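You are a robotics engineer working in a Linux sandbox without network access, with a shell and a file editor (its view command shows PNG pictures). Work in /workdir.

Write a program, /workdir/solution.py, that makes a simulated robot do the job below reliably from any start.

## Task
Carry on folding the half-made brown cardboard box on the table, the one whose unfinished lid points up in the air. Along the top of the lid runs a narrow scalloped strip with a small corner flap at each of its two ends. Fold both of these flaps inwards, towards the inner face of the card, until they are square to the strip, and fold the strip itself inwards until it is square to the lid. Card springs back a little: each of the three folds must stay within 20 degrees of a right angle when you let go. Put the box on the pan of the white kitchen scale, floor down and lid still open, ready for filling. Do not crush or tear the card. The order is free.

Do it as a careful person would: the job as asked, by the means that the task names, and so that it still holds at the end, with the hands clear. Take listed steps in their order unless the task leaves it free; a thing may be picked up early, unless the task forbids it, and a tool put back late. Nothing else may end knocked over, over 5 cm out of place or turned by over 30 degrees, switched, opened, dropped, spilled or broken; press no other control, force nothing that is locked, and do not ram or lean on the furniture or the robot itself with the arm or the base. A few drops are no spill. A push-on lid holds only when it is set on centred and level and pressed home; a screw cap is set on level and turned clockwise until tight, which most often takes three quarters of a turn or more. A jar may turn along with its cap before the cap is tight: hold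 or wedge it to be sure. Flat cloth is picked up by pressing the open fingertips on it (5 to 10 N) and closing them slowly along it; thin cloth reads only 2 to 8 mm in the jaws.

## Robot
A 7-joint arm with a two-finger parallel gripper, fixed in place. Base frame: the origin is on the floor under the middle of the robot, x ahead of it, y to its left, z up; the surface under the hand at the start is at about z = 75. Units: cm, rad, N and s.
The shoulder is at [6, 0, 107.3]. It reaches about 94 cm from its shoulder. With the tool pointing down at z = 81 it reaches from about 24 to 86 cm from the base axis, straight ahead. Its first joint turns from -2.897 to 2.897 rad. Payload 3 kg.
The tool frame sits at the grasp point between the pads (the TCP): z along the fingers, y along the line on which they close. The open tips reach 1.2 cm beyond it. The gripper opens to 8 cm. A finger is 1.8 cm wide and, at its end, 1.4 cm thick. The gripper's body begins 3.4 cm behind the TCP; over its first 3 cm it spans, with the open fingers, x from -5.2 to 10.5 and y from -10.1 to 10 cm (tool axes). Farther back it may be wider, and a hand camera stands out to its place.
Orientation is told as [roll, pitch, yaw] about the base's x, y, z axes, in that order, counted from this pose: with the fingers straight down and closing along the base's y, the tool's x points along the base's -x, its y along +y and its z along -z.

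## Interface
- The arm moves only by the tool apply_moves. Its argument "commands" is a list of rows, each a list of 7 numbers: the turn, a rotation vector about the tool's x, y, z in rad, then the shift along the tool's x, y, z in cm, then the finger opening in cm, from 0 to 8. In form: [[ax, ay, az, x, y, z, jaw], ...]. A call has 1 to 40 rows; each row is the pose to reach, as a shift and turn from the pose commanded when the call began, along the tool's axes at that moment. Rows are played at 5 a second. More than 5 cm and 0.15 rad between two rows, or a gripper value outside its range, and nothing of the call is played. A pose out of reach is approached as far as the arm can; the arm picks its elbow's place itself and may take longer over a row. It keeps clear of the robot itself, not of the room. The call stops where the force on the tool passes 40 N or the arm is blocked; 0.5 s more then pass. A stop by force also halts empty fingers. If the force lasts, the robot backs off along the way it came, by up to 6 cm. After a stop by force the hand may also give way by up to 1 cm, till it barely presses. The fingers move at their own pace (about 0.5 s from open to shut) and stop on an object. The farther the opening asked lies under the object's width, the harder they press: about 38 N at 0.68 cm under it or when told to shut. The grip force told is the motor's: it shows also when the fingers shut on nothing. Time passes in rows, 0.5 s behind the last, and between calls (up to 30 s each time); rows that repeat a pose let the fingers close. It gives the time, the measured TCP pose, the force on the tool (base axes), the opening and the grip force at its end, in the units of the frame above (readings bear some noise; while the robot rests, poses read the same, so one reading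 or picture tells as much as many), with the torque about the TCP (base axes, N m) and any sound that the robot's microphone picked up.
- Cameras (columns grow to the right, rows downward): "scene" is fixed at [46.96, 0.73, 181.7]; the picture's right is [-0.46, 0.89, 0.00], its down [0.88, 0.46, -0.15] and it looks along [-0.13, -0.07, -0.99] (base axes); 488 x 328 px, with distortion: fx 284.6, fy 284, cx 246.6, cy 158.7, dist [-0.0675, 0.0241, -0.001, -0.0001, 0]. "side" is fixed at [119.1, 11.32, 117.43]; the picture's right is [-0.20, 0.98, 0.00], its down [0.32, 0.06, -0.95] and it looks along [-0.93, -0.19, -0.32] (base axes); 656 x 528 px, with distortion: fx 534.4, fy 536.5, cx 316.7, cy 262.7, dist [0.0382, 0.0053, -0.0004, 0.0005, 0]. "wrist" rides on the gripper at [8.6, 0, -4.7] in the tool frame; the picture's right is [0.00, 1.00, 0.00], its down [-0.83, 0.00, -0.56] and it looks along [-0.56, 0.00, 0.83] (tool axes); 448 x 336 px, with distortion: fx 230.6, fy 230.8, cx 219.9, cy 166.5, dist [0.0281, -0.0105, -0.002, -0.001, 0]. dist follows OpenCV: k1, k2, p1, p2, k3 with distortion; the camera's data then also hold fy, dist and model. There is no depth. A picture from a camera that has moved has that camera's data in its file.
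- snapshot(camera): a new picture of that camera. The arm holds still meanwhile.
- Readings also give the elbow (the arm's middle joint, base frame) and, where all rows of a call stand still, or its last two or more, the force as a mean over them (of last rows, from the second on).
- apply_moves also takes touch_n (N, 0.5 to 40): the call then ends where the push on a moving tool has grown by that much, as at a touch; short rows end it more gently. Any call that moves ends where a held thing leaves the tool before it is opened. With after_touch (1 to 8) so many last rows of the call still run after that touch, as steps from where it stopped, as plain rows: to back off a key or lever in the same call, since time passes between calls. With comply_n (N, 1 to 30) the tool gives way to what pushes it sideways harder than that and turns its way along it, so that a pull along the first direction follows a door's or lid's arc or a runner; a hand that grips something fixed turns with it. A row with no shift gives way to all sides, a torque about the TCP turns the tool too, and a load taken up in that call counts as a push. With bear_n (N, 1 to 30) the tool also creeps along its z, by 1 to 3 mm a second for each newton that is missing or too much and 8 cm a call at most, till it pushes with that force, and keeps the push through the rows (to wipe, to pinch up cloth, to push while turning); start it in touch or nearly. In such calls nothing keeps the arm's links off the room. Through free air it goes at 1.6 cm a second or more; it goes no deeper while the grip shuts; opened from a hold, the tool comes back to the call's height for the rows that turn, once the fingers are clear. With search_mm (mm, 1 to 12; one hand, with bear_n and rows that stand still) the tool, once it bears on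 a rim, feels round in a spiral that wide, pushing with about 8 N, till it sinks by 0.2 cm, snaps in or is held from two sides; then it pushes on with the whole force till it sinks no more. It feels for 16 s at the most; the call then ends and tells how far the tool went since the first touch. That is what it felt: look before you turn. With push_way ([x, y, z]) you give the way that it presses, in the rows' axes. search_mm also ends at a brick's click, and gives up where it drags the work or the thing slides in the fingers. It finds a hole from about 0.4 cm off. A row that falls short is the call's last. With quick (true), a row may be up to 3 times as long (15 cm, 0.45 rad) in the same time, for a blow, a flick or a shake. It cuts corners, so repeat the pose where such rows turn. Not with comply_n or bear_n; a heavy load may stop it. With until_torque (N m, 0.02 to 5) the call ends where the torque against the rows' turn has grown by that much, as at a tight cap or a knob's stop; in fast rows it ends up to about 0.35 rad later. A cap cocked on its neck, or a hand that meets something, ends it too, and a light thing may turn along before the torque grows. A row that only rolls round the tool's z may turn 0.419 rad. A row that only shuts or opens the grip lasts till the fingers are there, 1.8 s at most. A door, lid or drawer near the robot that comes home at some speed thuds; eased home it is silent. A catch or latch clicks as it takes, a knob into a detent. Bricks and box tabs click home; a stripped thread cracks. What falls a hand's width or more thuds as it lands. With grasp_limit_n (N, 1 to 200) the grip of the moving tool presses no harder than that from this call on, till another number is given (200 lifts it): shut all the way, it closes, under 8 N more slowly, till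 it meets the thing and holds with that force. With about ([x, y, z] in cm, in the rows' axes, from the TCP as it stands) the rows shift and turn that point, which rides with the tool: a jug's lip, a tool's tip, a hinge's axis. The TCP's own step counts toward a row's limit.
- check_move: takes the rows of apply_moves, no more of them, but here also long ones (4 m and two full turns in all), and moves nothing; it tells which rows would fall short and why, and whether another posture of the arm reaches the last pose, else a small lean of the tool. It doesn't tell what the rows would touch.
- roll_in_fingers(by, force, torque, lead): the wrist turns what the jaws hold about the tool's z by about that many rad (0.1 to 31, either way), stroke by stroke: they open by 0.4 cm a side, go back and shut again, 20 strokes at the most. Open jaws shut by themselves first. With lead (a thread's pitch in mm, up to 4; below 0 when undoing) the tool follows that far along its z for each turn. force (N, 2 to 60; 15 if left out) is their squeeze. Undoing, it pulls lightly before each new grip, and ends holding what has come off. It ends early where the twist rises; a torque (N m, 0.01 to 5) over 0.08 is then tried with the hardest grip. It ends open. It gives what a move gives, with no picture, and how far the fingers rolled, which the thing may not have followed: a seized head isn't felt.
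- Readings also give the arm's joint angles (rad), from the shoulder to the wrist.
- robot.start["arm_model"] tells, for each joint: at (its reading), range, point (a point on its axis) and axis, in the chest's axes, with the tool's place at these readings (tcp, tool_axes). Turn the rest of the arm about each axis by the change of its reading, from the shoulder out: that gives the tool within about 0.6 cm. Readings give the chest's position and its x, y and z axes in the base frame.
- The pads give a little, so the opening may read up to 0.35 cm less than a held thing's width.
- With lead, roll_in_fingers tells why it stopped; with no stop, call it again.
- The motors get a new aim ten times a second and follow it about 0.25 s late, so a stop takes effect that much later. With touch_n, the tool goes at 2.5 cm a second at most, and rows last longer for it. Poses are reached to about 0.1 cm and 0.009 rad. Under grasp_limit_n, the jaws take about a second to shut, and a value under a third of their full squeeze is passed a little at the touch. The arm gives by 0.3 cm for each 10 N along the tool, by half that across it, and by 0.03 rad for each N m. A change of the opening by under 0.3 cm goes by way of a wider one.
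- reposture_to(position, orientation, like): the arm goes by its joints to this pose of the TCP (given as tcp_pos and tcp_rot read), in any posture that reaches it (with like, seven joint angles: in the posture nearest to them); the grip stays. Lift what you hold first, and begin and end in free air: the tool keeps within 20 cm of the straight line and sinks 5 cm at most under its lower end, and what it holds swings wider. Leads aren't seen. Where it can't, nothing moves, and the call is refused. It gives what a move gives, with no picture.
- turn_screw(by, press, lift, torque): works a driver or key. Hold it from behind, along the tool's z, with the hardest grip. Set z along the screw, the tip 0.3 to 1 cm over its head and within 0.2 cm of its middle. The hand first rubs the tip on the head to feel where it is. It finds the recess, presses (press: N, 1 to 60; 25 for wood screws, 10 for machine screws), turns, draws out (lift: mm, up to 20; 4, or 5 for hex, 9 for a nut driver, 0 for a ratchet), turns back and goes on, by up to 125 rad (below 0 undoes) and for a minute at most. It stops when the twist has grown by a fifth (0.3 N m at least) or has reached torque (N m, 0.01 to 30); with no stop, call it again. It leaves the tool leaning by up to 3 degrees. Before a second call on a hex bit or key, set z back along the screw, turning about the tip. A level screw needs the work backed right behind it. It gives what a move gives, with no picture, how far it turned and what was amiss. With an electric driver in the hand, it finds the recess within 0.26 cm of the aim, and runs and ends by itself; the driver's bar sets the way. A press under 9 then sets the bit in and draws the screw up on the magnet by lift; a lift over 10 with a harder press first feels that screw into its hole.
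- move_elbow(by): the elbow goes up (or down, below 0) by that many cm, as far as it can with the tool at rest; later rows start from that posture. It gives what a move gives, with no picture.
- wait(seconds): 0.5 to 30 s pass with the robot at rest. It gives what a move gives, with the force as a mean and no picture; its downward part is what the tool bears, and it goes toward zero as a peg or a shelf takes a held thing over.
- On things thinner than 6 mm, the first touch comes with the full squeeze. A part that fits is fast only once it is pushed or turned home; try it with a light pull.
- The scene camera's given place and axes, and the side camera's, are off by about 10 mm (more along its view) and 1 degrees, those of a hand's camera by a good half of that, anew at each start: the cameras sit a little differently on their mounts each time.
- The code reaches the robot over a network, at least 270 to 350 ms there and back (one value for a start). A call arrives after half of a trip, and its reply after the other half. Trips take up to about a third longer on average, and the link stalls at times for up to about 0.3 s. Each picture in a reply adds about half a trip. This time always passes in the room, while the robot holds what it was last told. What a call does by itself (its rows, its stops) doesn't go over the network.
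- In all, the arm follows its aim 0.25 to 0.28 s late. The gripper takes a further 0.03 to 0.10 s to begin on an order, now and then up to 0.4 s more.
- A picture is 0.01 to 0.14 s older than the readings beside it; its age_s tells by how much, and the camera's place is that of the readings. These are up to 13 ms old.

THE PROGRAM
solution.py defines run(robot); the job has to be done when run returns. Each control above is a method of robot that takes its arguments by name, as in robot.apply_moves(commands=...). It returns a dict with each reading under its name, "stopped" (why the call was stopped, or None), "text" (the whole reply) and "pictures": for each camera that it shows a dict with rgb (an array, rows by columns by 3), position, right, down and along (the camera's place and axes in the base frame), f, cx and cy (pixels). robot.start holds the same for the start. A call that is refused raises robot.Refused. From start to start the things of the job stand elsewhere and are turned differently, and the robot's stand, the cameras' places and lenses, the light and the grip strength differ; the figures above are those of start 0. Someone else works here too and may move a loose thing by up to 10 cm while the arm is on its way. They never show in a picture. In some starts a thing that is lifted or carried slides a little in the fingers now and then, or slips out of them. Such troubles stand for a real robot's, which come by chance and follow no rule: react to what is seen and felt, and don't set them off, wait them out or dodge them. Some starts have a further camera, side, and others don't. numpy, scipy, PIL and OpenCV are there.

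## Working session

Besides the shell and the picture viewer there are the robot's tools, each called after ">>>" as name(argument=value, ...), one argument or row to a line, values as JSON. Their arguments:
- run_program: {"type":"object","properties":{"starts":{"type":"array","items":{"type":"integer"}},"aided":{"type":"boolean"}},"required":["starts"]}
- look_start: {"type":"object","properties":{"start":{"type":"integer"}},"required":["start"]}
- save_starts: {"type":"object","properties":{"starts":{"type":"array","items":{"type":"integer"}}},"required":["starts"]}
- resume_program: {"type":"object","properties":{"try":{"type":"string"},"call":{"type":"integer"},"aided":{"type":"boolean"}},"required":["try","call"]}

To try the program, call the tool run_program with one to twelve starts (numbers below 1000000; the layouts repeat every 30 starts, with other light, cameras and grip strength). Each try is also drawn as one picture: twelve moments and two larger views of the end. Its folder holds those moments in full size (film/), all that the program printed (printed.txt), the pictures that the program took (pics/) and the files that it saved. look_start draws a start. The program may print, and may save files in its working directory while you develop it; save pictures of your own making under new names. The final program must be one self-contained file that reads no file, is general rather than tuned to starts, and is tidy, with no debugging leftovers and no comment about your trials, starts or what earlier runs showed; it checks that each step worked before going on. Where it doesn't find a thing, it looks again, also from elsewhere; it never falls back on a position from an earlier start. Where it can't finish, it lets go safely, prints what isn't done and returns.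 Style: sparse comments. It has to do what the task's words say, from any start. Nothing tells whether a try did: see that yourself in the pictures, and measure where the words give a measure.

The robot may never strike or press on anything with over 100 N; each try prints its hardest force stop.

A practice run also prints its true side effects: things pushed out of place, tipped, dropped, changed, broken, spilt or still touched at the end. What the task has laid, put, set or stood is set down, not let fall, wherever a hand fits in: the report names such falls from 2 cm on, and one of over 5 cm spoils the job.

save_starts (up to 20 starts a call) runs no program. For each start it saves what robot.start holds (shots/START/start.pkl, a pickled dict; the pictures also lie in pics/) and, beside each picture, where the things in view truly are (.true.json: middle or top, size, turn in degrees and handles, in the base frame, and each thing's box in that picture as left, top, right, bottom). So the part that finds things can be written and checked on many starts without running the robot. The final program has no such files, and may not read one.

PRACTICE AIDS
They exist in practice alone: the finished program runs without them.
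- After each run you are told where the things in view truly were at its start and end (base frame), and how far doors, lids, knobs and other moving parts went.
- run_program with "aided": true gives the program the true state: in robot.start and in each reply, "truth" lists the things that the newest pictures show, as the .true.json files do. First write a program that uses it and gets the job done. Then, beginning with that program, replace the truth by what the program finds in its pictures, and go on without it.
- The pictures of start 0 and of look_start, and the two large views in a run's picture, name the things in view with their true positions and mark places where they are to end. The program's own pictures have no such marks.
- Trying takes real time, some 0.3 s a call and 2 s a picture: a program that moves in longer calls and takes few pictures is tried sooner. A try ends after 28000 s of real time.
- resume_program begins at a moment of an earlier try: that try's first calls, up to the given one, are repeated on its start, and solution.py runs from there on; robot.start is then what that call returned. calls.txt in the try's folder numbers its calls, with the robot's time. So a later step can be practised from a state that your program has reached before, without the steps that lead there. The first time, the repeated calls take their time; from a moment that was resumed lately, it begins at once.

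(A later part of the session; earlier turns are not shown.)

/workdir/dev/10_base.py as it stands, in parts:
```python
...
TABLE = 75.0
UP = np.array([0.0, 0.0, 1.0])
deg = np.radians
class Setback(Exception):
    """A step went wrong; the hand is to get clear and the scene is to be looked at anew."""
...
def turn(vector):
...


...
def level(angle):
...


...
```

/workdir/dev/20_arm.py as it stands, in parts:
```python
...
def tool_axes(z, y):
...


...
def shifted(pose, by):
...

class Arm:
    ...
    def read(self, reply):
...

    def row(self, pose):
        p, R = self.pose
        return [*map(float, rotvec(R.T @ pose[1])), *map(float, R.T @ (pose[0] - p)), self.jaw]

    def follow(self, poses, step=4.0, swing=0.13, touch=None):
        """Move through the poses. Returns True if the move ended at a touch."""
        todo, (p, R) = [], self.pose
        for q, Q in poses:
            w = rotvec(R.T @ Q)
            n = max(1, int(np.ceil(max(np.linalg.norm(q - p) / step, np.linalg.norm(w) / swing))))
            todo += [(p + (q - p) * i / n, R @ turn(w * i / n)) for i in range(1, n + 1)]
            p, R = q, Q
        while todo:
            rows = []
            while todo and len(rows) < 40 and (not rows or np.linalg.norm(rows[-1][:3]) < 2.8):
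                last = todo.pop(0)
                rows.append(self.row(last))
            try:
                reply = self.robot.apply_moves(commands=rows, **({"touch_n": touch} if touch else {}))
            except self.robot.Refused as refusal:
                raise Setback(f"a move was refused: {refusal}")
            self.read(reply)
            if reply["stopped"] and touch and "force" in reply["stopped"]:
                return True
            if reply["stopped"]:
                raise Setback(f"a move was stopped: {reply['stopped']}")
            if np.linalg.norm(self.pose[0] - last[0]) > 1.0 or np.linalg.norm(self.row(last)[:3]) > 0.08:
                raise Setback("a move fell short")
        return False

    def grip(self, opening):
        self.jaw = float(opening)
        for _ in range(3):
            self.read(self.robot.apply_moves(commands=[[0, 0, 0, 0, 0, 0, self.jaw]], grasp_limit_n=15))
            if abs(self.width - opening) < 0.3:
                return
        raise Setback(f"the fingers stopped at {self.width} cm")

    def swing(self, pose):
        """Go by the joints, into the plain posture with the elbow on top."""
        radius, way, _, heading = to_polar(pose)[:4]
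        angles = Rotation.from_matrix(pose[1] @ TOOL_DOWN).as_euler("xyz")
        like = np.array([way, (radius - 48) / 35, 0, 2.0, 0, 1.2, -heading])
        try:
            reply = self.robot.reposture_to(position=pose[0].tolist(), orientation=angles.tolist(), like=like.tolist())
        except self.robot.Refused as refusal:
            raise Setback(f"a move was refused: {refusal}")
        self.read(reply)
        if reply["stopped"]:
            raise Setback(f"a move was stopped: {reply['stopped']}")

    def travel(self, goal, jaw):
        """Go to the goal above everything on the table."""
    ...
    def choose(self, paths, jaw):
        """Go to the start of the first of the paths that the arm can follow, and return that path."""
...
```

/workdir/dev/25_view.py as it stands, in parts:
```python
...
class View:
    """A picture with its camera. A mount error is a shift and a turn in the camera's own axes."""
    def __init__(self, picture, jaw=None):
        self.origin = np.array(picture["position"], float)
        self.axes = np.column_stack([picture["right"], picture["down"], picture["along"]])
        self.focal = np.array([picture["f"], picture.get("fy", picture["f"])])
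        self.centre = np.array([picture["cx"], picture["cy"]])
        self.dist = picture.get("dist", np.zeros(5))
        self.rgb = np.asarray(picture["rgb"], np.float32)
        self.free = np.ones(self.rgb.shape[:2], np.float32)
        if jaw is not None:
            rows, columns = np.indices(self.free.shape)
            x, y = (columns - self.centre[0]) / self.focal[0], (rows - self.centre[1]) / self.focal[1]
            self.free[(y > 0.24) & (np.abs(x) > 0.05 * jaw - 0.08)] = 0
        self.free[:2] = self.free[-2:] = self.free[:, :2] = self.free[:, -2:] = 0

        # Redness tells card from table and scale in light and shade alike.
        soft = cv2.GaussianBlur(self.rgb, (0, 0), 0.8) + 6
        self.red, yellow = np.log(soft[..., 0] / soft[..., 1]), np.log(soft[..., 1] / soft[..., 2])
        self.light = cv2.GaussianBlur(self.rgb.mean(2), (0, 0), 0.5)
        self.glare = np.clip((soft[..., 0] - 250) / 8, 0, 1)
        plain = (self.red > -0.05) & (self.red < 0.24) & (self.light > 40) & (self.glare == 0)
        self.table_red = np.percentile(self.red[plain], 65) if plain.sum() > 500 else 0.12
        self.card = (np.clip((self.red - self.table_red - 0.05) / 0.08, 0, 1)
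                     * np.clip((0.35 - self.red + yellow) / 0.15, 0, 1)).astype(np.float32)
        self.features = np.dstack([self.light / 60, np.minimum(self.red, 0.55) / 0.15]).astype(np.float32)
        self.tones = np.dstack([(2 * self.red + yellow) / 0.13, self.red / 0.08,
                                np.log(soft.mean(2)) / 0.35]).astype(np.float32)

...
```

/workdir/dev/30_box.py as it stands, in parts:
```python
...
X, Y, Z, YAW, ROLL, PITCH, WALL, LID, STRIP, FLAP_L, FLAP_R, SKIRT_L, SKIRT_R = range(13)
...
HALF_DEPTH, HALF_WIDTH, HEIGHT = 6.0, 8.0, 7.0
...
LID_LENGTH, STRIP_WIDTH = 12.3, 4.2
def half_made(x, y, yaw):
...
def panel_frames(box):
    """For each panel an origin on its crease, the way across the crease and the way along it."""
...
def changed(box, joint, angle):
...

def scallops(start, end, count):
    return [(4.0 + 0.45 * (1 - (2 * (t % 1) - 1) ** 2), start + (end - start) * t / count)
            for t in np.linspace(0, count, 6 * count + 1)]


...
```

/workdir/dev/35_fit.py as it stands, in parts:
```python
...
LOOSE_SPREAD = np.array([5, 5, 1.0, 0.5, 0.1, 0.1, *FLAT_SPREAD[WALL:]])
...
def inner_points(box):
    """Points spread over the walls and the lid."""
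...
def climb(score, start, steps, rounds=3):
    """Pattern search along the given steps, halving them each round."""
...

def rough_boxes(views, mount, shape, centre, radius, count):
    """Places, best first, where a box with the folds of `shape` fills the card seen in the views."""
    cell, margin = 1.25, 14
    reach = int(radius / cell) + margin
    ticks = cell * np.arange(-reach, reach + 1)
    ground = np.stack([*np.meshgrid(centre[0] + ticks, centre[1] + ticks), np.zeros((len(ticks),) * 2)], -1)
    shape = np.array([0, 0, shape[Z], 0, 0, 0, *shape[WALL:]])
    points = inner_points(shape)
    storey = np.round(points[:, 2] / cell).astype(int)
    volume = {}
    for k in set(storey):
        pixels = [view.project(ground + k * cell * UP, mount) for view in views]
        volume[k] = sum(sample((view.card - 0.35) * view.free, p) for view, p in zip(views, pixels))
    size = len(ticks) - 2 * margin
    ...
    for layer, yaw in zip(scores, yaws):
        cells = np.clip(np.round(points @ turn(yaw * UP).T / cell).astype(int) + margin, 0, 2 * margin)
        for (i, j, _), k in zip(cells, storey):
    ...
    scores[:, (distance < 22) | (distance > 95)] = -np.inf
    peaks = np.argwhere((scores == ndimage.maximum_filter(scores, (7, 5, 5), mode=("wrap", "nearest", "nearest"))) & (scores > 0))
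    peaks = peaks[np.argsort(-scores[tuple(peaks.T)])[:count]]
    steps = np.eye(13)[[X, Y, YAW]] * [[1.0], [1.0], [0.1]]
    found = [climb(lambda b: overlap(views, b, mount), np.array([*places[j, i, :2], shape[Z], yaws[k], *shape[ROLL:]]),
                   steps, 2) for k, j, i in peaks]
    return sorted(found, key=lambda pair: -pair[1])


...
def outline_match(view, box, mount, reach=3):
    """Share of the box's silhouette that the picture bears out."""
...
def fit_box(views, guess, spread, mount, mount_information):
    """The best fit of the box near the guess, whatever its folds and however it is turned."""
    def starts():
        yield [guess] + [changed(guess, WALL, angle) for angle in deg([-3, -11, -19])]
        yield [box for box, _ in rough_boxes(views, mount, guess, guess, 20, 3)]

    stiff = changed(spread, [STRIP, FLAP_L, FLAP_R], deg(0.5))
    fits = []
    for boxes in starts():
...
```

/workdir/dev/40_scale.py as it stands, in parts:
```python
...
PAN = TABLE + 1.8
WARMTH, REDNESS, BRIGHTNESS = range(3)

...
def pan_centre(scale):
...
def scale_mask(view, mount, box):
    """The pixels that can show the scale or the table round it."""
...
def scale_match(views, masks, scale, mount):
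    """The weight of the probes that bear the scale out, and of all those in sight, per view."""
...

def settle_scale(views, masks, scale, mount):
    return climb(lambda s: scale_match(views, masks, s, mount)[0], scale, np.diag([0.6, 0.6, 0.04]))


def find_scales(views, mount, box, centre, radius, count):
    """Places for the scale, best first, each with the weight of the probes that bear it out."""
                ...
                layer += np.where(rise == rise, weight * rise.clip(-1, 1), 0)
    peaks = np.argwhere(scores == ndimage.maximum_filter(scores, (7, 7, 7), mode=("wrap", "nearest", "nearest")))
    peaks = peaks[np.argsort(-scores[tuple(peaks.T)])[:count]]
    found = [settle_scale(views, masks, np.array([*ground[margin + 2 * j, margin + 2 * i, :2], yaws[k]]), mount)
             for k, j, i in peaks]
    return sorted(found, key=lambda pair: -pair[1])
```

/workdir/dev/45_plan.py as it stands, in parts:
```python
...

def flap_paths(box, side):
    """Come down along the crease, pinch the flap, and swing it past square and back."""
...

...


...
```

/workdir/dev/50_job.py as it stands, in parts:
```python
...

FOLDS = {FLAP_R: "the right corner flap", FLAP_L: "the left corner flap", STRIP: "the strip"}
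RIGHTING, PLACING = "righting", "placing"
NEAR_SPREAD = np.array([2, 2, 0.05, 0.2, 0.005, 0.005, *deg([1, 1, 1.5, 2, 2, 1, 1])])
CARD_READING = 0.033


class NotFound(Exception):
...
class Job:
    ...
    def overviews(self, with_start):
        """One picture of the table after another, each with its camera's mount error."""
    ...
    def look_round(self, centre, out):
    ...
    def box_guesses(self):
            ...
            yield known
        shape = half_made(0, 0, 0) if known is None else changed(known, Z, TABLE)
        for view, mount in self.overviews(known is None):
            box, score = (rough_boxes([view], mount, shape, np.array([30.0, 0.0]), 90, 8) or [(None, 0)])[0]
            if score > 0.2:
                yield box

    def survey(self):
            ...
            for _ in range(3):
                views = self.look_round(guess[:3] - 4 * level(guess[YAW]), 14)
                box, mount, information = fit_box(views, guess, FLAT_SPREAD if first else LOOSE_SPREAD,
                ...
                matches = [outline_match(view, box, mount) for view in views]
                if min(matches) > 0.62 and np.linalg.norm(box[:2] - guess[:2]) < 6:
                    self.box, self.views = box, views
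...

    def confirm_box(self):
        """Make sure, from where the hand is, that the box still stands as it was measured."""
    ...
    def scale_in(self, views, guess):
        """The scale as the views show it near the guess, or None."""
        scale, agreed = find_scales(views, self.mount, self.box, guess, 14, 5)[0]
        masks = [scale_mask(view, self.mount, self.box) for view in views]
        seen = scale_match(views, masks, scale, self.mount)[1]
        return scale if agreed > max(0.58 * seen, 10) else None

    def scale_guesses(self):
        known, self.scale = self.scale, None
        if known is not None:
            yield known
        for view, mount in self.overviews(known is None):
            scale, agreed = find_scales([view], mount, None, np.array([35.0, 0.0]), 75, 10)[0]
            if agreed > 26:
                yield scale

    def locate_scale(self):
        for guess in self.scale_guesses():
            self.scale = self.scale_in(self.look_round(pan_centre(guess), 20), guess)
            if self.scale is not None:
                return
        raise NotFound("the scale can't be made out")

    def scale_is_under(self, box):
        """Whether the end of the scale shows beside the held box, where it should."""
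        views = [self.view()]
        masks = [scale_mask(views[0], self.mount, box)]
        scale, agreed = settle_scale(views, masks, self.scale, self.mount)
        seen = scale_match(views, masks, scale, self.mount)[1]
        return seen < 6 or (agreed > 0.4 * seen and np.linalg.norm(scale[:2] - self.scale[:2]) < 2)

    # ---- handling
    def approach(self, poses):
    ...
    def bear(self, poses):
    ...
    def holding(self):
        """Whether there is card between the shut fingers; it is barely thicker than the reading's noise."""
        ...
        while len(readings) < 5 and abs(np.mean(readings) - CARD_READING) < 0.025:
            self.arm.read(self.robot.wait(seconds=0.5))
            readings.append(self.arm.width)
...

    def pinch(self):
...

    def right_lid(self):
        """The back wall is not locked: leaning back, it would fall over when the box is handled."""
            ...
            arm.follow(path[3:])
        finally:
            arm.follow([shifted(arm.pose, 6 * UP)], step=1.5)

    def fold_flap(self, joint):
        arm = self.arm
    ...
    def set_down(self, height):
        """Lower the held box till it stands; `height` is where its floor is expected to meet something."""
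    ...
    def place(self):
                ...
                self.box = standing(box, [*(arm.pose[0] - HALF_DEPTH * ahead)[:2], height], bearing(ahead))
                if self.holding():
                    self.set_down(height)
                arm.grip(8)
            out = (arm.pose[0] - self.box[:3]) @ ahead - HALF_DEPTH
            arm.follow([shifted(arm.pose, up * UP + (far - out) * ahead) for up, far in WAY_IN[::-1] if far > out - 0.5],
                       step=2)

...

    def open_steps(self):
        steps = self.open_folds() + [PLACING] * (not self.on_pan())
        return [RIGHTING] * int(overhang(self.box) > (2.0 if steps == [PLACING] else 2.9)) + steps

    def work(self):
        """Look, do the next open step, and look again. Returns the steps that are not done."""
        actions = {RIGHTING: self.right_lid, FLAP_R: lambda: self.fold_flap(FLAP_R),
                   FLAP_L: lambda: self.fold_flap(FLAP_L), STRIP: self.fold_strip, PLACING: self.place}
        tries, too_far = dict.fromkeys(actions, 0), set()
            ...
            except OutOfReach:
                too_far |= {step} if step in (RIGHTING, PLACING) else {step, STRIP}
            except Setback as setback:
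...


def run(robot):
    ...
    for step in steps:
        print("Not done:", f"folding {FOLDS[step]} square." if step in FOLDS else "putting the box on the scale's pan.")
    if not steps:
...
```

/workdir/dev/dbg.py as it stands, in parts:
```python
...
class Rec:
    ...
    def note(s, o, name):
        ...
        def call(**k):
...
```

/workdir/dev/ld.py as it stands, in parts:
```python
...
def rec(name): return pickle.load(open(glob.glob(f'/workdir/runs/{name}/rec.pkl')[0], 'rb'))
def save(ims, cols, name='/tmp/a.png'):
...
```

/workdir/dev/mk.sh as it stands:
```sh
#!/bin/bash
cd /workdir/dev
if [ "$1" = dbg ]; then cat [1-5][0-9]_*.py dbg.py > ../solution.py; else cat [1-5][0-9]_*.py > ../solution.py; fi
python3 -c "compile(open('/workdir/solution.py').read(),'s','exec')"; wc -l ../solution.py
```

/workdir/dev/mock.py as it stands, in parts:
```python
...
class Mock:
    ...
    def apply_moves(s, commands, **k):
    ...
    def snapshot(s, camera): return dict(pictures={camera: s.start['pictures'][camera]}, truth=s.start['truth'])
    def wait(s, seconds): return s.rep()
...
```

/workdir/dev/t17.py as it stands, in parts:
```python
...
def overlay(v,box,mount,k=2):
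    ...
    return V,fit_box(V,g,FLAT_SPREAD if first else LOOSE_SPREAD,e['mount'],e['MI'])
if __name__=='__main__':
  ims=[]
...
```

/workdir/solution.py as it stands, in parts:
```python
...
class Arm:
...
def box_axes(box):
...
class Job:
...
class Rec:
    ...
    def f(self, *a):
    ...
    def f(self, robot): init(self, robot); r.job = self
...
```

```bash
cd /workdir/dev && python3 - <<'E'
def sub(name, *pairs):
    s=open(name).read()
    for a,b in pairs:
        assert a in s,(name,a)
        s=s.replace(a,b)
    open(name,'w').write(s)
sub('25_view.py',('''np.dstack([(2 * self.red + yellow) / 0.13, self.red / 0.08,
                                np.log(soft.mean(2)) / 0.35]).astype(np.float32)''','''np.dstack([self.red / 0.08, np.log(soft.mean(2)) / 0.35]).astype(np.float32)'''))
sub('40_scale.py',('WARMTH, REDNESS, BRIGHTNESS = range(3)','REDNESS, BRIGHTNESS = range(2)'),('WARMTH','REDNESS'),
 ('''def settle_scale(views, masks, scale, mount):
    return climb(lambda s: scale_match(views, masks, s, mount)[0], scale, np.diag([0.6, 0.6, 0.04]))


''',''),
 ('''    found = [settle_scale(views, masks, np.array([*ground[margin + 2 * j, margin + 2 * i, :2], yaws[k]]), mount)
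             for k, j, i in peaks]
''','''    found = [climb(lambda scale: scale_match(views, masks, scale, mount)[0],
                   np.array([*ground[margin + 2 * j, margin + 2 * i, :2], yaws[k]]), np.diag([0.6, 0.6, 0.04]))
             for k, j, i in peaks]
'''))
sub('30_box.py',('''def scallops(''','''def fallen(box):
    """The box with its back wall and lid lying flat behind it."""
    return changed(box, [WALL, LID], [deg(-88) - (box[Z] - TABLE) / (HEIGHT + LID_LENGTH), 0])


def middle(box):
    return np.array([*(box[:2] + panel_frames(box)["strip"][0][:2]) / 2, box[Z]])


def scallops('''))
sub('35_fit.py',('''    cell, margin = 1.25, 14
    reach = int(radius / cell) + margin
    ticks = cell * np.arange(-reach, reach + 1)
    ground = np.stack([*np.meshgrid(centre[0] + ticks, centre[1] + ticks), np.zeros((len(ticks),) * 2)], -1)
    shape = np.array([0, 0, shape[Z], 0, 0, 0, *shape[WALL:]])
    points = inner_points(shape)
''','''    shape = np.array([0, 0, shape[Z], 0, 0, 0, *shape[WALL:]])
    points, cell = inner_points(shape), 1.25
    margin = 1 + int(np.linalg.norm(points[:, :2], axis=1).max() / cell)
    reach = int(radius / cell) + margin
    ticks = cell * np.arange(-reach, reach + 1)
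    ground = np.stack([*np.meshgrid(centre[0] + ticks, centre[1] + ticks), np.zeros((len(ticks),) * 2)], -1)
'''),
('cells = np.clip(np.round(points @ turn(yaw * UP).T / cell).astype(int) + margin, 0, 2 * margin)','cells = np.round(points @ turn(yaw * UP).T / cell).astype(int) + margin'),
('''    peaks = np.argwhere((scores == ndimage.maximum_filter(scores, (7, 5, 5), mode=("wrap", "nearest", "nearest"))) & (scores > 0))
    peaks = peaks[np.argsort(-scores[tuple(peaks.T)])[:count]]
''',''),
('steps, 2) for k, j, i in peaks]','steps, 2) for k, j, i in peaks(scores, 5, count)]'),
('''def rough_boxes(''','''def peaks(scores, width, count):
    """The highest local peaks of scores over yaw, row and column."""
    tops = ndimage.maximum_filter(scores, (7, width, width), mode=("wrap", "nearest", "nearest"))
    found = np.argwhere((scores == tops) & (scores > 0))
    return found[np.argsort(-scores[tuple(found.T)])[:count]]


def rough_boxes('''),
('''        yield [guess] + [changed(guess, WALL, angle) for angle in deg([-3, -11, -19])]
        yield [box for box, _ in rough_boxes(views, mount, guess, guess, 20, 3)]

''','''        yield [guess] + [changed(guess, WALL, angle) for angle in deg([-3, -11, -19])]
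        yield [box for shape in (changed(guess, WALL, deg(-11)), fallen(guess))
               for box, _ in rough_boxes(views, mount, shape, guess, 20, 3)]

'''))
sub('40_scale.py',('''    peaks = np.argwhere(scores == ndimage.maximum_filter(scores, (7, 7, 7), mode=("wrap", "nearest", "nearest")))
    peaks = peaks[np.argsort(-scores[tuple(peaks.T)])[:count]]
''',''),('for k, j, i in peaks]','for k, j, i in peaks(scores, 7, count)]'))
sub('20_arm.py',('''    def row(self, pose):''','''    def call(self, control, **arguments):
        try:
            reply = control(**arguments)
        except self.robot.Refused as refusal:
            raise Setback(f"a call was refused ({refusal})")
        self.read(reply)
        if reply["stopped"] and not ("touch_n" in arguments and "force" in reply["stopped"]):
            raise Setback(f"a move was stopped ({reply['stopped']})")
        return reply

    def row(self, pose):'''),
('''            try:
                reply = self.robot.apply_moves(commands=rows, **({"touch_n": touch} if touch else {}))
            except self.robot.Refused as refusal:
                raise Setback(f"a move was refused: {refusal}")
            self.read(reply)
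            if reply["stopped"] and touch and "force" in reply["stopped"]:
                return True
            if reply["stopped"]:
                raise Setback(f"a move was stopped: {reply['stopped']}")
''','''            if self.call(self.robot.apply_moves, commands=rows, **({"touch_n": touch} if touch else {}))["stopped"]:
                return True
'''),
('self.read(self.robot.apply_moves(commands=[[0, 0, 0, 0, 0, 0, self.jaw]], grasp_limit_n=15))','self.call(self.robot.apply_moves, commands=[[0, 0, 0, 0, 0, 0, self.jaw]], grasp_limit_n=15)'),
('''        try:
            reply = self.robot.reposture_to(position=pose[0].tolist(), orientation=angles.tolist(), like=like.tolist())
        except self.robot.Refused as refusal:
            raise Setback(f"a move was refused: {refusal}")
        self.read(reply)
        if reply["stopped"]:
            raise Setback(f"a move was stopped: {reply['stopped']}")
''','''        self.call(self.robot.reposture_to, position=pose[0].tolist(), orientation=angles.tolist(), like=like.tolist())
'''))
sub('45_plan.py',('''def flap_paths(''','''def raising_paths(box):
    """Pinch the upright strip of a fallen lid and draw the lid up, taut, round the foot of its wall."""
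    def pose(share, flip, lean, lift=0.0):
        start = box[WALL:FLAP_L]
        end = np.array([deg(-4), 0, lean])
        frames = panel_frames(changed(box, [WALL, LID, STRIP], start + share * (end - start)))
        origin, across, along = frames["strip"]
        taut = min(2 * share, 0.4) * frames["lid"][1]
        return origin + (2.0 + lift) * across + taut, tool_axes(-across, flip * np.cross(across, along))

    return [[pose(0, flip, lean, 12.0)] + [pose(share, flip, lean) for share in np.linspace(0, 1, 50)]
            for lean in (0.65, 0.4) for flip in (1, -1)]


def flap_paths('''))
sub('50_job.py',
('RIGHTING, PLACING = "righting", "placing"','RAISING, RIGHTING, PLACING = "raising", "righting", "placing"'),
('''        shape = half_made(0, 0, 0) if known is None else changed(known, Z, TABLE)
        for view, mount in self.overviews(known is None):
            box, score = (rough_boxes([view], mount, shape, np.array([30.0, 0.0]), 90, 8) or [(None, 0)])[0]
            if score > 0.2:
                yield box
''','''        shape = half_made(0, 0, 0) if known is None else changed(known, [Z, WALL], [TABLE, deg(-11)])
        for view, mount in self.overviews(known is None):
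            found = [pair for option in ([shape] if known is None else [shape, fallen(shape)])
                     for pair in rough_boxes([view], mount, option, WORKSPACE, 90, 8) if pair[1] > 0.2]
            if found:
                yield max(found, key=lambda pair: pair[1])[0]
'''),
('CARD_READING = 0.033\n','CARD_READING = 0.033\nWORKSPACE = np.array([35.0, 0.0])\n'),
('self.look_round(guess[:3] - 4 * level(guess[YAW]), 14)','self.look_round(middle(guess), 14)'),
('np.linalg.norm(box[:2] - guess[:2]) < 6','np.linalg.norm(middle(box) - middle(guess)) < 6'),
('''        scale, agreed = find_scales(views, self.mount, self.box, guess, 14, 5)[0]
        masks = [scale_mask(view, self.mount, self.box) for view in views]
        seen = scale_match(views, masks, scale, self.mount)[1]
        return scale if agreed > max(0.58 * seen, 10) else None
''','''        masks = [scale_mask(view, self.mount, self.box) for view in views]
        for scale, agreed in find_scales(views, self.mount, self.box, guess, 14, 5)[:1]:
            if agreed > max(0.47 * scale_match(views, masks, scale, self.mount)[1], 10):
                return scale
        return None
'''),
('''        known, self.scale = self.scale, None
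        if known is not None:
            yield known
        for view, mount in self.overviews(known is None):
            scale, agreed = find_scales([view], mount, None, np.array([35.0, 0.0]), 75, 10)[0]
            if agreed > 26:
                yield scale
''','''        if self.scale is not None:
            yield self.scale
        for view, mount in self.overviews(self.scale is None):
            for scale, agreed in find_scales([view], mount, None, WORKSPACE, 75, 10)[:1]:
                if agreed > 21:
                    yield scale
'''),
('''            self.scale = self.scale_in(self.look_round(pan_centre(guess), 20), guess)
            if self.scale is not None:
                return
''','''            scale = self.scale_in(self.look_round(pan_centre(guess), 20), guess)
            if scale is not None:
                self.scale = scale
                return
            if guess is self.scale and self.box[Z] > TABLE + 0.6 and np.linalg.norm(self.box[:2] - guess[:2]) < 10:
                return  # The box stands on it and hides it.
'''),
('''        scale, agreed = settle_scale(views, masks, self.scale, self.mount)
        seen = scale_match(views, masks, scale, self.mount)[1]
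        return seen < 6 or (agreed > 0.4 * seen and np.linalg.norm(scale[:2] - self.scale[:2]) < 2)
''','''        agreed, seen = max(scale_match(views, masks, self.scale + [x, y, 0], self.mount)
                           for x in (-0.6, 0, 0.6) for y in (-0.6, 0, 0.6))
        return seen < 5 or agreed > 0.35 * seen
'''),
('self.arm.read(self.robot.wait(seconds=0.5))','self.arm.call(self.robot.wait, seconds=0.5)'),
('''    def right_lid(self):''','''    def raise_lid(self):
        arm = self.arm
        if abs(self.box[WALL:FLAP_L].sum()) > deg(35):
            raise OutOfReach
        path = arm.choose(raising_paths(self.box), jaw=5)
        self.confirm_box()
        try:
            self.approach(path[1:2])
            self.pinch()
            self.box = changed(self.box, [WALL, LID, STRIP], deg([-11, 0, 40]))
            self.bear(path[2:])
        finally:
            self.let_go()

    def right_lid(self):'''),
('''        finally:
            arm.grip(max(arm.jaw, 3))
            arm.follow([shifted(arm.pose, -5 * arm.pose[1][:, 2])], step=2)
''','''        finally:
            self.let_go()
'''),
('''    def raise_lid(self):''','''    def let_go(self):
        arm = self.arm
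        arm.grip(max(arm.jaw, 3))
        arm.follow([shifted(arm.pose, -5 * arm.pose[1][:, 2])], step=2)

    def raise_lid(self):'''),
('''                if self.holding():
                    self.set_down(height)
                arm.grip(8)
''','''                try:
                    if self.holding():
                        self.set_down(height)
                finally:
                    arm.grip(8)
'''),
('''    def open_steps(self):
''','''    def open_steps(self):
        if self.box[WALL] < deg(-45):
            return [RAISING]
'''),
('actions = {RIGHTING: self.right_lid, FLAP_R: lambda: self.fold_flap(FLAP_R),\n                   FLAP_L','actions = {RAISING: self.raise_lid, RIGHTING: self.right_lid, FLAP_R: lambda: self.fold_flap(FLAP_R),\n                   FLAP_L'),
('too_far |= {step} if step in (RIGHTING, PLACING) else {step, STRIP}','too_far |= {step, STRIP} if step in FOLDS else {step}'),
('''        print("Not done:", f"folding {FOLDS[step]} square." if step in FOLDS else "putting the box on the scale's pan.")''','''        print(f"Not done: {TASKS[step]}.")'''),
('''FOLDS = {FLAP_R: "the right corner flap", FLAP_L: "the left corner flap", STRIP: "the strip"}
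RAISING, RIGHTING, PLACING = "raising", "righting", "placing"
''','''FOLDS = FLAP_R, FLAP_L, STRIP
RAISING, RIGHTING, PLACING = "raising", "righting", "placing"
TASKS = {RAISING: "raising the lid, which has fallen back", FLAP_R: "folding the right corner flap square",
         FLAP_L: "folding the left corner flap square", STRIP: "folding the strip square",
         PLACING: "putting the box on the scale's pan"}
'''))
E
cat >> dbg.py <<'E'
_rec_init = Rec.__init__
def _init(s, robot):
    _rec_init(s, robot)
    if 'scene' not in (robot.start.get('pictures') or {}):
        o = s.note(robot.snapshot(camera='scene'), 's'); s.start = dict(robot.wait(seconds=.5), pictures=o['pictures'])
Rec.__init__ = _init
E
cat > t21.py <<'E'
exec(open('t17.py').read().split("if __name__")[0])
import time
ims=[]
for name,n0 in (('013_start12',80),('013_start7',24),('020_start25',102)):
    L=[e for e in rec(name)['log'] if e['cam']=='wrist' and e['n']>=n0 and 'survey' in e['tag'] and e['box'][WALL]<-1][:3]
    V=[View(e['pic'],e['width']) for e in L]; e=L[-1]; t=e['box']; g=changed(t,[WALL,LID],deg([-12,12])); g[:2]+=1; t0=time.time()
    b,m,I=fit_box(V,g,LOOSE_SPREAD,e['mount'],e['MI'])
    print(name,[x['n'] for x in L],b[:3]-t[:3],np.degrees(b[3:11]).round(),np.degrees(t[3:11]).round(),[round(float(outline_match(v,b,m)),2) for v in V],round(time.time()-t0))
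    ims+=[overlay(v,b,m,1) for v in V]
save(ims,3)
E
python3 t21.py
```

```text
013_start12 [80, 82, 84] [-0.2   0.01 -0.1 ] [ 75.   0.   0. -87.  -3.  83.  91.  91.] [ 74.   0.   0. -90.  -1.  82.  91.  91.] [0.86, 0.75, 0.89] 15
013_start7 [24, 26, 28] [-0.16 -0.01 -0.27] [  5.   0.   0. -85. -10.  22.  11.  91.] [  5.   0.   0. -88.  -7.  26.  10.  92.] [0.82, 0.9, 0.82] 15
020_start25 [102, 104, 106] [ 0.04 -0.03 -0.24] [224.  -1.   1. -86.  -0.  85.  91.  91.] [-136.    0.    0.  -99.    1.   83.   92.   91.] [0.81, 0.73, 0.75] 11
```

View /tmp/a.png

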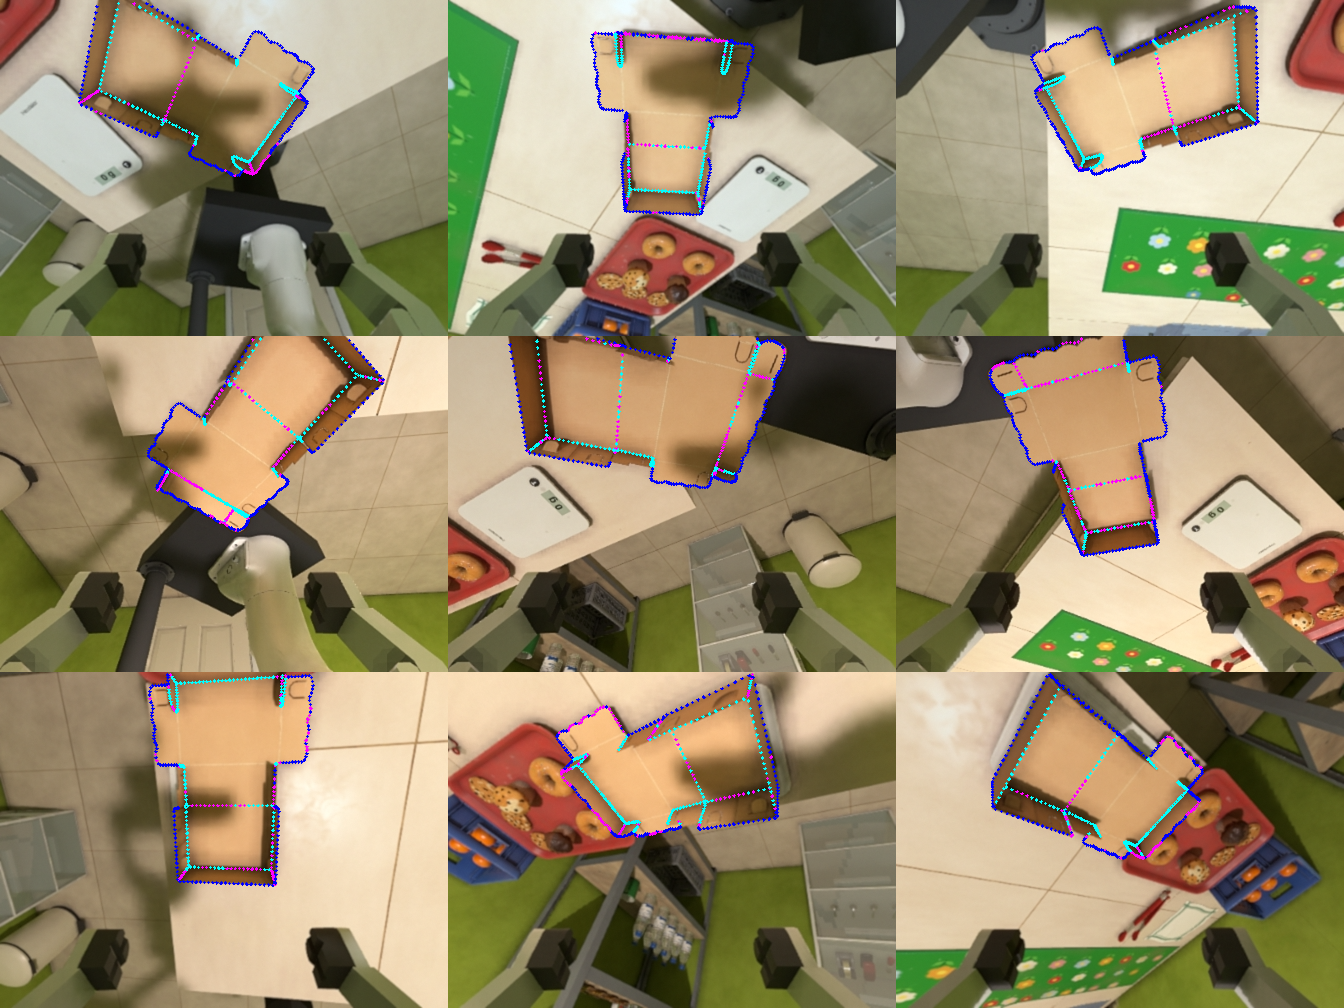

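```bash
cd /workdir/dev && cat > exp.py <<'E'
_survey_plain = Job.survey
def _s(self):
    if self.box is None:
        self.robot.snapshot(camera='wrist')
        self.box = changed(self.robot.box(), [WALL, LID], deg([-12, 12]))
    _survey_plain(self)
Job.survey = _s
E
./mk.sh dbg; cat exp.py >> ../solution.py
```

```text
1172 ../solution.py
```

>>> resume_program(
  try="013_start12",
  call=84,
  aided=true,
)

```text
start 12: the program ran to its end; ended at 405 s after 81 calls; force stops 0; side effects: none; picture: runs/040_start12/film.png
truly, at the start (base frame, cm): right lid corner flap middle [47.7, 17.7, 95.9], turned to 10.0 degrees (shut 90.0, open 0.0); left lid corner flap middle [67.2, 24.7, 95.9], turned to 10.0 degrees (shut 90.0, open 0.0); front lid skirt middle [57.5, 20.8, 96.0], turned to 30.0 degrees (shut 90.0, open 0.0); half-folded box middle [54.6, 29.1, 75.0], turned 110.0 degrees; kitchen scale pan top [29.4, 50.6, 76.8], turned -45.0 degrees; kitchen scale middle [28.1, 49.4, 75.9], turned -45.0 degrees; kitchen scale tare button middle [26.0, 39.4, 76.9], slid to -0.0 (shut 0.0, open 0.2); lid right locking tongue middle [47.7, 16.9, 92.2], turned to -0.0 degrees (shut 11.0, open 0.0); front right locking tongue middle [46.4, 29.9, 79.6], turned to 25.0 degrees (shut 25.0, open 0.0); front right corner flap middle [46.2, 29.4, 78.5], turned to 90.0 degrees (shut 90.0, open 0.0); right lid skirt middle [47.5, 17.8, 87.5], turned to -0.0 degrees (shut 90.0, open 0.0); front wall middle [52.6, 34.8, 78.5], turned to 90.0 degrees (shut 90.0, open 0.0); right wall middle [47.1, 26.4, 78.3], turned to 90.0 degrees (shut 90.0, open 0.0); doughnut middle [52.1, 59.1, 76.9]; doughnut middle [43.0, 69.1, 77.0]; back right locking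 tongue middle [48.2, 23.2, 79.4], turned to -0.0 degrees (shut 25.0, open 0.0)
truly, at the end (base frame, cm): right lid corner flap middle [31.2, 16.1, 77.5], turned to 91.3 degrees (shut 90.0, open 0.0); left lid corner flap middle [46.9, 11.7, 77.5], turned to 91.6 degrees (shut 90.0, open 0.0); front lid skirt middle [38.4, 11.8, 77.2], turned to 81.6 degrees (shut 90.0, open 0.0); half-folded box middle [45.4, 36.4, 75.0], turned 74.0 degrees; kitchen scale pan top [29.4, 50.6, 76.8], turned -45.0 degrees; back right locking tongue middle [36.7, 35.2, 79.4], turned to 0.0 degrees (shut 25.0, open 0.0); back right corner flap middle [35.5, 29.6, 77.7], turned to 93.0 degrees (shut 90.0, open 0.0); right wall middle [37.7, 38.6, 78.3], turned to 90.0 degrees (shut 90.0, open 0.0); front right locking tongue middle [39.2, 41.8, 79.6], turned to 25.0 degrees (shut 25.0, open 0.0); back left locking tongue middle [52.1, 30.9, 79.4], turned to -0.0 degrees (shut 25.0, open 0.0); front right corner flap middle [38.7, 41.5, 78.5], turned to 90.0 degrees (shut 90.0, open 0.0); back left corner flap middle [50.3, 25.4, 77.7], turned to 93.0 degrees (shut 90.0, open 0.0); back wall middle [42.8, 27.3, 75.1], turned to 0.1 degrees (shut 90.0, open 0.0); left wall middle [53.1, 34.3, 78.3], turned to 90.0 degrees (shut 90.0, open 0.0); front left locking tongue middle [53.5, 37.8, 79.6], turned to 25.0 degrees (shut 25.0, open 0.0); right lid skirt middle [30.2, 21.3, 75.1], turned to 0.6 degrees (shut 90.0, open 0.0)
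truly, parts that move: right lid corner flap turns from 90 (shut) to 0 (open) degrees: 10 at the start, 9.2 to 92.1 on the way, 91.3 at the end; left lid corner flap turns from 90 (shut) to 0 (open) degrees: 10 at the start, 10 to 92.6 on the way, 91.6 at the end; front lid skirt turns from 90 (shut) to 0 (open) degrees: 30 at the start, 24.5 to 91.2 on the way, 81.6 at the end; kitchen scale tare button slides from 0 (shut) to 2 (open) mm: -0 at the start, -0 to -0 on the way, -0 at the end; lid right locking tongue turns from 11 (shut) to 0 (open) degrees: -0 at the start, -0.3 to -0 on the way, -0.3 at the end; front right locking tongue turns from 25 (shut) to 0 (open) degrees: 25 at the start, 25 to 25 on the way, 25 at the end; front right corner flap turns from 90 (shut) to 0 (open) degrees: 90 at the start, 90 to 90 on the way, 90 at the end; right lid skirt turns from 90 (shut) to 0 (open) degrees: -0 at the start, -0.1 to 0.6 on the way, 0.6 at the end
S 13 -87 -3 82 91 91 err 1.9 1 m 0.10
Looking again, as the hand met something on its way in.
S 28 -88 -3 82 91 91 err 2.0 1 m 0.09
Looking again, as the box is not where it was.
S 40 -87 -3 82 91 91 err 2.0 1 m 0.11
Looking again, as the box is not where it was.
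S 52 -88 -3 82 91 91 err 2.0 1 m 0.09
Looking again, as the box is not where it was.
S 64 -87 -2 82 91 91 err 1.9 1 m 0.10
Looking again, as the hand met something on its way in.
S 79 -88 -2 82 91 91 err 2.0 1 m 0.08
Not done: raising the lid, which has fallen back.
```

```bash
cd /workdir/dev && cat > mkexp.py <<'E'
exec(open('ld.py').read())
e=rec(sys.argv[1])['log'][-1]
open('exp.py','w').write(f'''
_survey_plain = Job.survey
def _s(self):
    if self.box is None:
        self.robot.snapshot(camera='wrist')
        self.mount, self.mount_information = np.array({e['mount'].tolist()}), np.array({e['MI'].tolist()})
        self.box = changed(self.robot.box(), [WALL, LID], deg([-12, 12]))
    _survey_plain(self)
Job.survey = _s
''')
E
python3 mkexp.py 034_start12; ./mk.sh dbg; cat exp.py >> ../solution.py
```

```text
1172 ../solution.py
```

>>> resume_program(
  try="013_start12",
  call=84,
  aided=true,
)

```text
start 12: the program ran to its end; ended at 469 s after 93 calls; force stops 0; side effects: none; picture: runs/041_start12/film.png
truly, at the start (base frame, cm): right lid corner flap middle [47.7, 17.7, 95.9], turned to 10.0 degrees (shut 90.0, open 0.0); left lid corner flap middle [67.2, 24.7, 95.9], turned to 10.0 degrees (shut 90.0, open 0.0); front lid skirt middle [57.5, 20.8, 96.0], turned to 30.0 degrees (shut 90.0, open 0.0); half-folded box middle [54.6, 29.1, 75.0], turned 110.0 degrees; kitchen scale pan top [29.4, 50.6, 76.8], turned -45.0 degrees; kitchen scale middle [28.1, 49.4, 75.9], turned -45.0 degrees; kitchen scale tare button middle [26.0, 39.4, 76.9], slid to -0.0 (shut 0.0, open 0.2); lid right locking tongue middle [47.7, 16.9, 92.2], turned to -0.0 degrees (shut 11.0, open 0.0); front right locking tongue middle [46.4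, 29.9, 79.6], turned to 25.0 degrees (shut 25.0, open 0.0); front right corner flap middle [46.2, 29.4, 78.5], turned to 90.0 degrees (shut 90.0, open 0.0); right lid skirt middle [47.5, 17.8, 87.5], turned to -0.0 degrees (shut 90.0, open 0.0); front wall middle [52.6, 34.8, 78.5], turned to 90.0 degrees (shut 90.0, open 0.0); right wall middle [47.1, 26.4, 78.3], turned to 90.0 degrees (shut 90.0, open 0.0); doughnut middle [52.1, 59.1, 76.9]; doughnut middle [43.0, 69.1, 77.0]; back right locking tongue middle [48.2, 23.2, 79.4], turned to -0.0 degrees (shut 25.0, open 0.0)
truly, at the end (base frame, cm): right lid corner flap middle [32.3, 20.2, 78.0], turned to 91.0 degrees (shut 90.0, open 0.0); left lid corner flap middle [48.1, 16.0, 78.0], turned to 91.2 degrees (shut 90.0, open 0.0); front lid skirt middle [39.7, 16.2, 77.0], turned to 62.6 degrees (shut 90.0, open 0.0); half-folded box middle [46.4, 41.6, 75.0], turned 75.0 degrees; kitchen scale pan top [29.4, 50.6, 76.8], turned -45.0 degrees; back right locking tongue middle [37.9, 40.3, 79.4], turned to 0.0 degrees (shut 25.0, open 0.0); back right corner flap middle [36.6, 34.6, 77.7], turned to 93.0 degrees (shut 90.0, open 0.0); right wall middle [38.7, 43.6, 78.3], turned to 90.6 degrees (shut 90.0, open 0.0); front right locking tongue middle [40.2, 46.9, 79.6], turned to 25.0 degrees (shut 25.0, open 0.0); back left locking tongue middle [53.3, 36.2, 79.4], turned to -0.0 degrees (shut 25.0, open 0.0); front right corner flap middle [39.7, 46.6, 78.5], turned to 91.3 degrees (shut 90.0, open 0.0); back left corner flap middle [51.5, 30.6, 77.7], turned to 93.0 degrees (shut 90.0, open 0.0); back wall middle [44.0, 32.4, 75.1], turned to 0.1 degrees (shut 90.0, open 0.0); right lid skirt middle [31.5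, 26.3, 75.1], turned to 1.6 degrees (shut 90.0, open 0.0); front left locking tongue middle [54.5, 43.1, 79.6], turned to 25.0 degrees (shut 25.0, open 0.0); left wall middle [54.2, 39.5, 78.3], turned to 89.9 degrees (shut 90.0, open 0.0)
truly, parts that move: right lid corner flap turns from 90 (shut) to 0 (open) degrees: 10 at the start, 10 to 91.3 on the way, 91 at the end; left lid corner flap turns from 90 (shut) to 0 (open) degrees: 10 at the start, 10 to 91.6 on the way, 91.2 at the end; front lid skirt turns from 90 (shut) to 0 (open) degrees: 30 at the start, 30 to 81.6 on the way, 62.6 at the end; kitchen scale tare button slides from 0 (shut) to 2 (open) mm: -0 at the start, -0 to -0 on the way, -0 at the end; lid right locking tongue turns from 11 (shut) to 0 (open) degrees: -0 at the start, -0.3 to 0.5 on the way, 0.5 at the end; front right locking tongue turns from 25 (shut) to 0 (open) degrees: 25 at the start, 25 to 25 on the way, 25 at the end; front right corner flap turns from 90 (shut) to 0 (open) degrees: 90 at the start, 90 to 91.3 on the way, 91.3 at the end; right lid skirt turns from 90 (shut) to 0 (open) degrees: -0 at the start, -0 to 1.6 on the way, 1.6 at the end
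S 13 -87 -3 82 91 91 err 0.2 1 m 0.88
S 31 -87 -3 65 91 91 err 0.1 2 m 0.89
Looking again, as the hand met something on its way in.
S 46 -87 -3 64 91 91 err 0.1 1 m 0.89
Looking again, as the hand met something on its way in.
S 61 -87 -3 64 91 91 err 0.1 1 m 0.88
Looking again, as the hand met something on its way in.
S 76 -87 -3 64 90 91 err 0.1 1 m 0.89
Looking again, as the hand met something on its way in.
S 91 -87 -3 64 90 91 err 0.1 1 m 0.89
Not done: raising the lid, which has fallen back.
```

```bash
cd /workdir/dev && sed -n 12,26p ../runs/041_start12/calls.txt | tr '\n' '|'; cat > exp.py <<'E'

def run(robot):
    r = Rec(robot); arm = Arm(r); arm.jaw = 8.0; r.note(robot.snapshot(camera='wrist'), 's')
    box = changed(r.box(), [WALL, LID], deg([-89, -1])); A = box_axes(box); ims = []
    def show(tag):
        for c in ('wrist', 'scene'): o = r.note(robot.snapshot(camera=c), 's')
        T = r.T; b = r.box(); f = lambda k: (A.T @ (np.array(T[k]['centre']) - box[:3])).round(1)
        print(tag, T['half-folded box']['foot_top_z'], 'box', f('half-folded box'), 'lid', f('lid panel'), np.degrees(b[6:9]).round(), 'tcp', (A.T @ (arm.pose[0] - box[:3])).round(1), r.o['grip_width'], r.o['wrist_force'])
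    path = arm.choose(raising_paths(box), jaw=5)
    arm.follow(path[1:2], step=1.5, touch=3); arm.grip(0); show('pinch')
    for i in range(2, 51, 7): arm.follow(path[i:i + 7], step=2, swing=.05); show(i)
    arm.grip(3); show('open')
E
./mk.sh dbg; cat exp.py >> ../solution.py
```

```text
12 35.9 s snapshot|13 38.9 s apply_moves|14 48.3 s apply_moves|15 49.5 s apply_moves|16 50.9 s apply_moves|17 53.3 s apply_moves|18 53.6 s snapshot|19 57.6 s apply_moves|20 58.0 s snapshot|21 62.4 s apply_moves|22 62.8 s snapshot|23 67.0 s check_move|24 73.1 s apply_moves|25 73.5 s snapshot|26 76.6 s apply_moves|1172 ../solution.py
```

>>> resume_program(
  try="013_start12",
  call=84,
  aided=true,
)

```text
start 12: the program ran to its end; ended at 265 s after 34 calls; force stops 0; side effects: none; picture: runs/042_start12/film.png
truly, at the start (base frame, cm): right lid corner flap middle [47.7, 17.7, 95.9], turned to 10.0 degrees (shut 90.0, open 0.0); left lid corner flap middle [67.2, 24.7, 95.9], turned to 10.0 degrees (shut 90.0, open 0.0); front lid skirt middle [57.5, 20.8, 96.0], turned to 30.0 degrees (shut 90.0, open 0.0); half-folded box middle [54.6, 29.1, 75.0], turned 110.0 degrees; kitchen scale pan top [29.4, 50.6, 76.8], turned -45.0 degrees; kitchen scale middle [28.1, 49.4, 75.9], turned -45.0 degrees; kitchen scale tare button middle [26.0, 39.4, 76.9], slid to -0.0 (shut 0.0, open 0.2); lid right locking tongue middle [47.7, 16.9, 92.2], turned to -0.0 degrees (shut 11.0, open 0.0); front right locking tongue middle [46.4, 29.9, 79.6], turned to 25.0 degrees (shut 25.0, open 0.0); front right corner flap middle [46.2, 29.4, 78.5], turned to 90.0 degrees (shut 90.0, open 0.0); right lid skirt middle [47.5, 17.8, 87.5], turned to -0.0 degrees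 (shut 90.0, open 0.0); front wall middle [52.6, 34.8, 78.5], turned to 90.0 degrees (shut 90.0, open 0.0); right wall middle [47.1, 26.4, 78.3], turned to 90.0 degrees (shut 90.0, open 0.0); doughnut middle [52.1, 59.1, 76.9]; doughnut middle [43.0, 69.1, 77.0]; back right locking tongue middle [48.2, 23.2, 79.4], turned to -0.0 degrees (shut 25.0, open 0.0)
truly, at the end (base frame, cm): right lid corner flap middle [32.5, 21.0, 77.9], turned to 90.9 degrees (shut 90.0, open 0.0); left lid corner flap middle [48.2, 16.6, 77.9], turned to 91.0 degrees (shut 90.0, open 0.0); front lid skirt middle [39.8, 16.9, 77.0], turned to 65.3 degrees (shut 90.0, open 0.0); half-folded box middle [47.0, 42.1, 75.0], turned 74.0 degrees; kitchen scale pan top [29.4, 50.6, 76.8], turned -45.0 degrees; back left corner flap middle [51.8, 31.0, 77.7], turned to 93.0 degrees (shut 90.0, open 0.0); back right corner flap middle [37.0, 35.2, 77.7], turned to 93.0 degrees (shut 90.0, open 0.0); back left locking tongue middle [53.7, 36.5, 79.4], turned to -0.0 degrees (shut 25.0, open 0.0); back right locking tongue middle [38.3, 40.9, 79.4], turned to 0.0 degrees (shut 25.0, open 0.0); back wall middle [44.4, 33.0, 75.1], turned to 0.3 degrees (shut 90.0, open 0.0); lid panel middle [41.7, 23.7, 75.1], turned to -0.5 degrees (shut 90.0, open 0.0); left wall middle [54.7, 39.9, 78.3], turned to 90.0 degrees (shut 90.0, open 0.0); right wall middle [39.3, 44.3, 78.3], turned to 90.0 degrees (shut 90.0, open 0.0); front right locking tongue middle [40.8, 47.5, 79.6], turned to 25.0 degrees (shut 25.0, open 0.0); left lid skirt middle [52.0, 21.3, 75.2], turned to 2.7 degrees (shut 90.0, open 0.0); right lid skirt middle [31.7, 27.0, 75.2], turned to 2.6 degrees (shut 90.0, open 0.0)
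truly, parts that move: right lid corner flap turns from 90 (shut) to 0 (open) degrees: 10 at the start, 10 to 91.3 on the way, 90.9 at the end; left lid corner flap turns from 90 (shut) to 0 (open) degrees: 10 at the start, 10 to 91.6 on the way, 91 at the end; front lid skirt turns from 90 (shut) to 0 (open) degrees: 30 at the start, 30 to 81.6 on the way, 65.3 at the end; kitchen scale tare button slides from 0 (shut) to 2 (open) mm: -0 at the start, -0 to -0 on the way, -0 at the end; lid right locking tongue turns from 11 (shut) to 0 (open) degrees: -0 at the start, -0.3 to -0 on the way, -0 at the end; front right locking tongue turns from 25 (shut) to 0 (open) degrees: 25 at the start, 25 to 25 on the way, 25 at the end; front right corner flap turns from 90 (shut) to 0 (open) degrees: 90 at the start, 90 to 90 on the way, 90 at the end; right lid skirt turns from 90 (shut) to 0 (open) degrees: -0 at the start, -0 to 2.6 on the way, 2.6 at the end
pinch [75.0, 75.1] box [ 0.1 -0.2  0.1] lid [-19.1  -0.2   0.1] [-90.  -0.  82.] tcp [-25.5  -0.1   2. ] 0.07 [-0.2, 1.2, 1.0]
2 [75.0, 75.1] box [-0.4  0.2  0.1] lid [-19.2   0.1   2.9] [-78.   2.  74.] tcp [-25.2   0.1   6.3] 0.07 [0.8, -1.0, -0.7]
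9 [75.0, 75.1] box [-0.4  0.1  0. ] lid [-18.4   0.    5.6] [-67.   3.  67.] tcp [-23.8   0.   10.3] 0.07 [-0.4, 0.0, -0.8]
16 [75.0, 75.6] box [-0.1 -0.   0.3] lid [-16.8  -0.    8.1] [-58.   3.  63.] tcp [-21.3  -0.1  13.8] 0.09 [-0.6, -0.6, -0.3]
23 [75.0, 76.3] box [0.6 0.1 0.6] lid [-14.6   0.2  10.5] [-52.   4.  58.] tcp [-18.2   0.1  16.9] 0.09 [0.4, -0.2, -0.9]
30 [75.0, 76.6] box [1.6 0.1 0.8] lid [-12.    0.1  12.2] [-45.   3.  55.] tcp [-14.7   0.   19.1] 0.06 [0.0, -0.1, -0.1]
37 [75.0, 77.0] box [3.6 0.1 1. ] lid [-8.7  0.1 13.4] [-40.   3.  55.] tcp [-10.6   0.   20.6] 0.11 [-0.5, -0.2, 0.0]
44 [75.0, 76.9] box [5.7 0.1 0.9] lid [-5.2  0.1 14. ] [-32.   3.  54.] tcp [-6.3 -0.1 21.4] 0.08 [0.7, 0.3, 0.0]
open [75.0, 75.1] box [5.9 0.  0. ] lid [-13.2   0.1   0.1] [-90.  -0.  65.] tcp [-6.3 -0.  21.4] 2.95 [-0.1, 0.5, 0.7]
```

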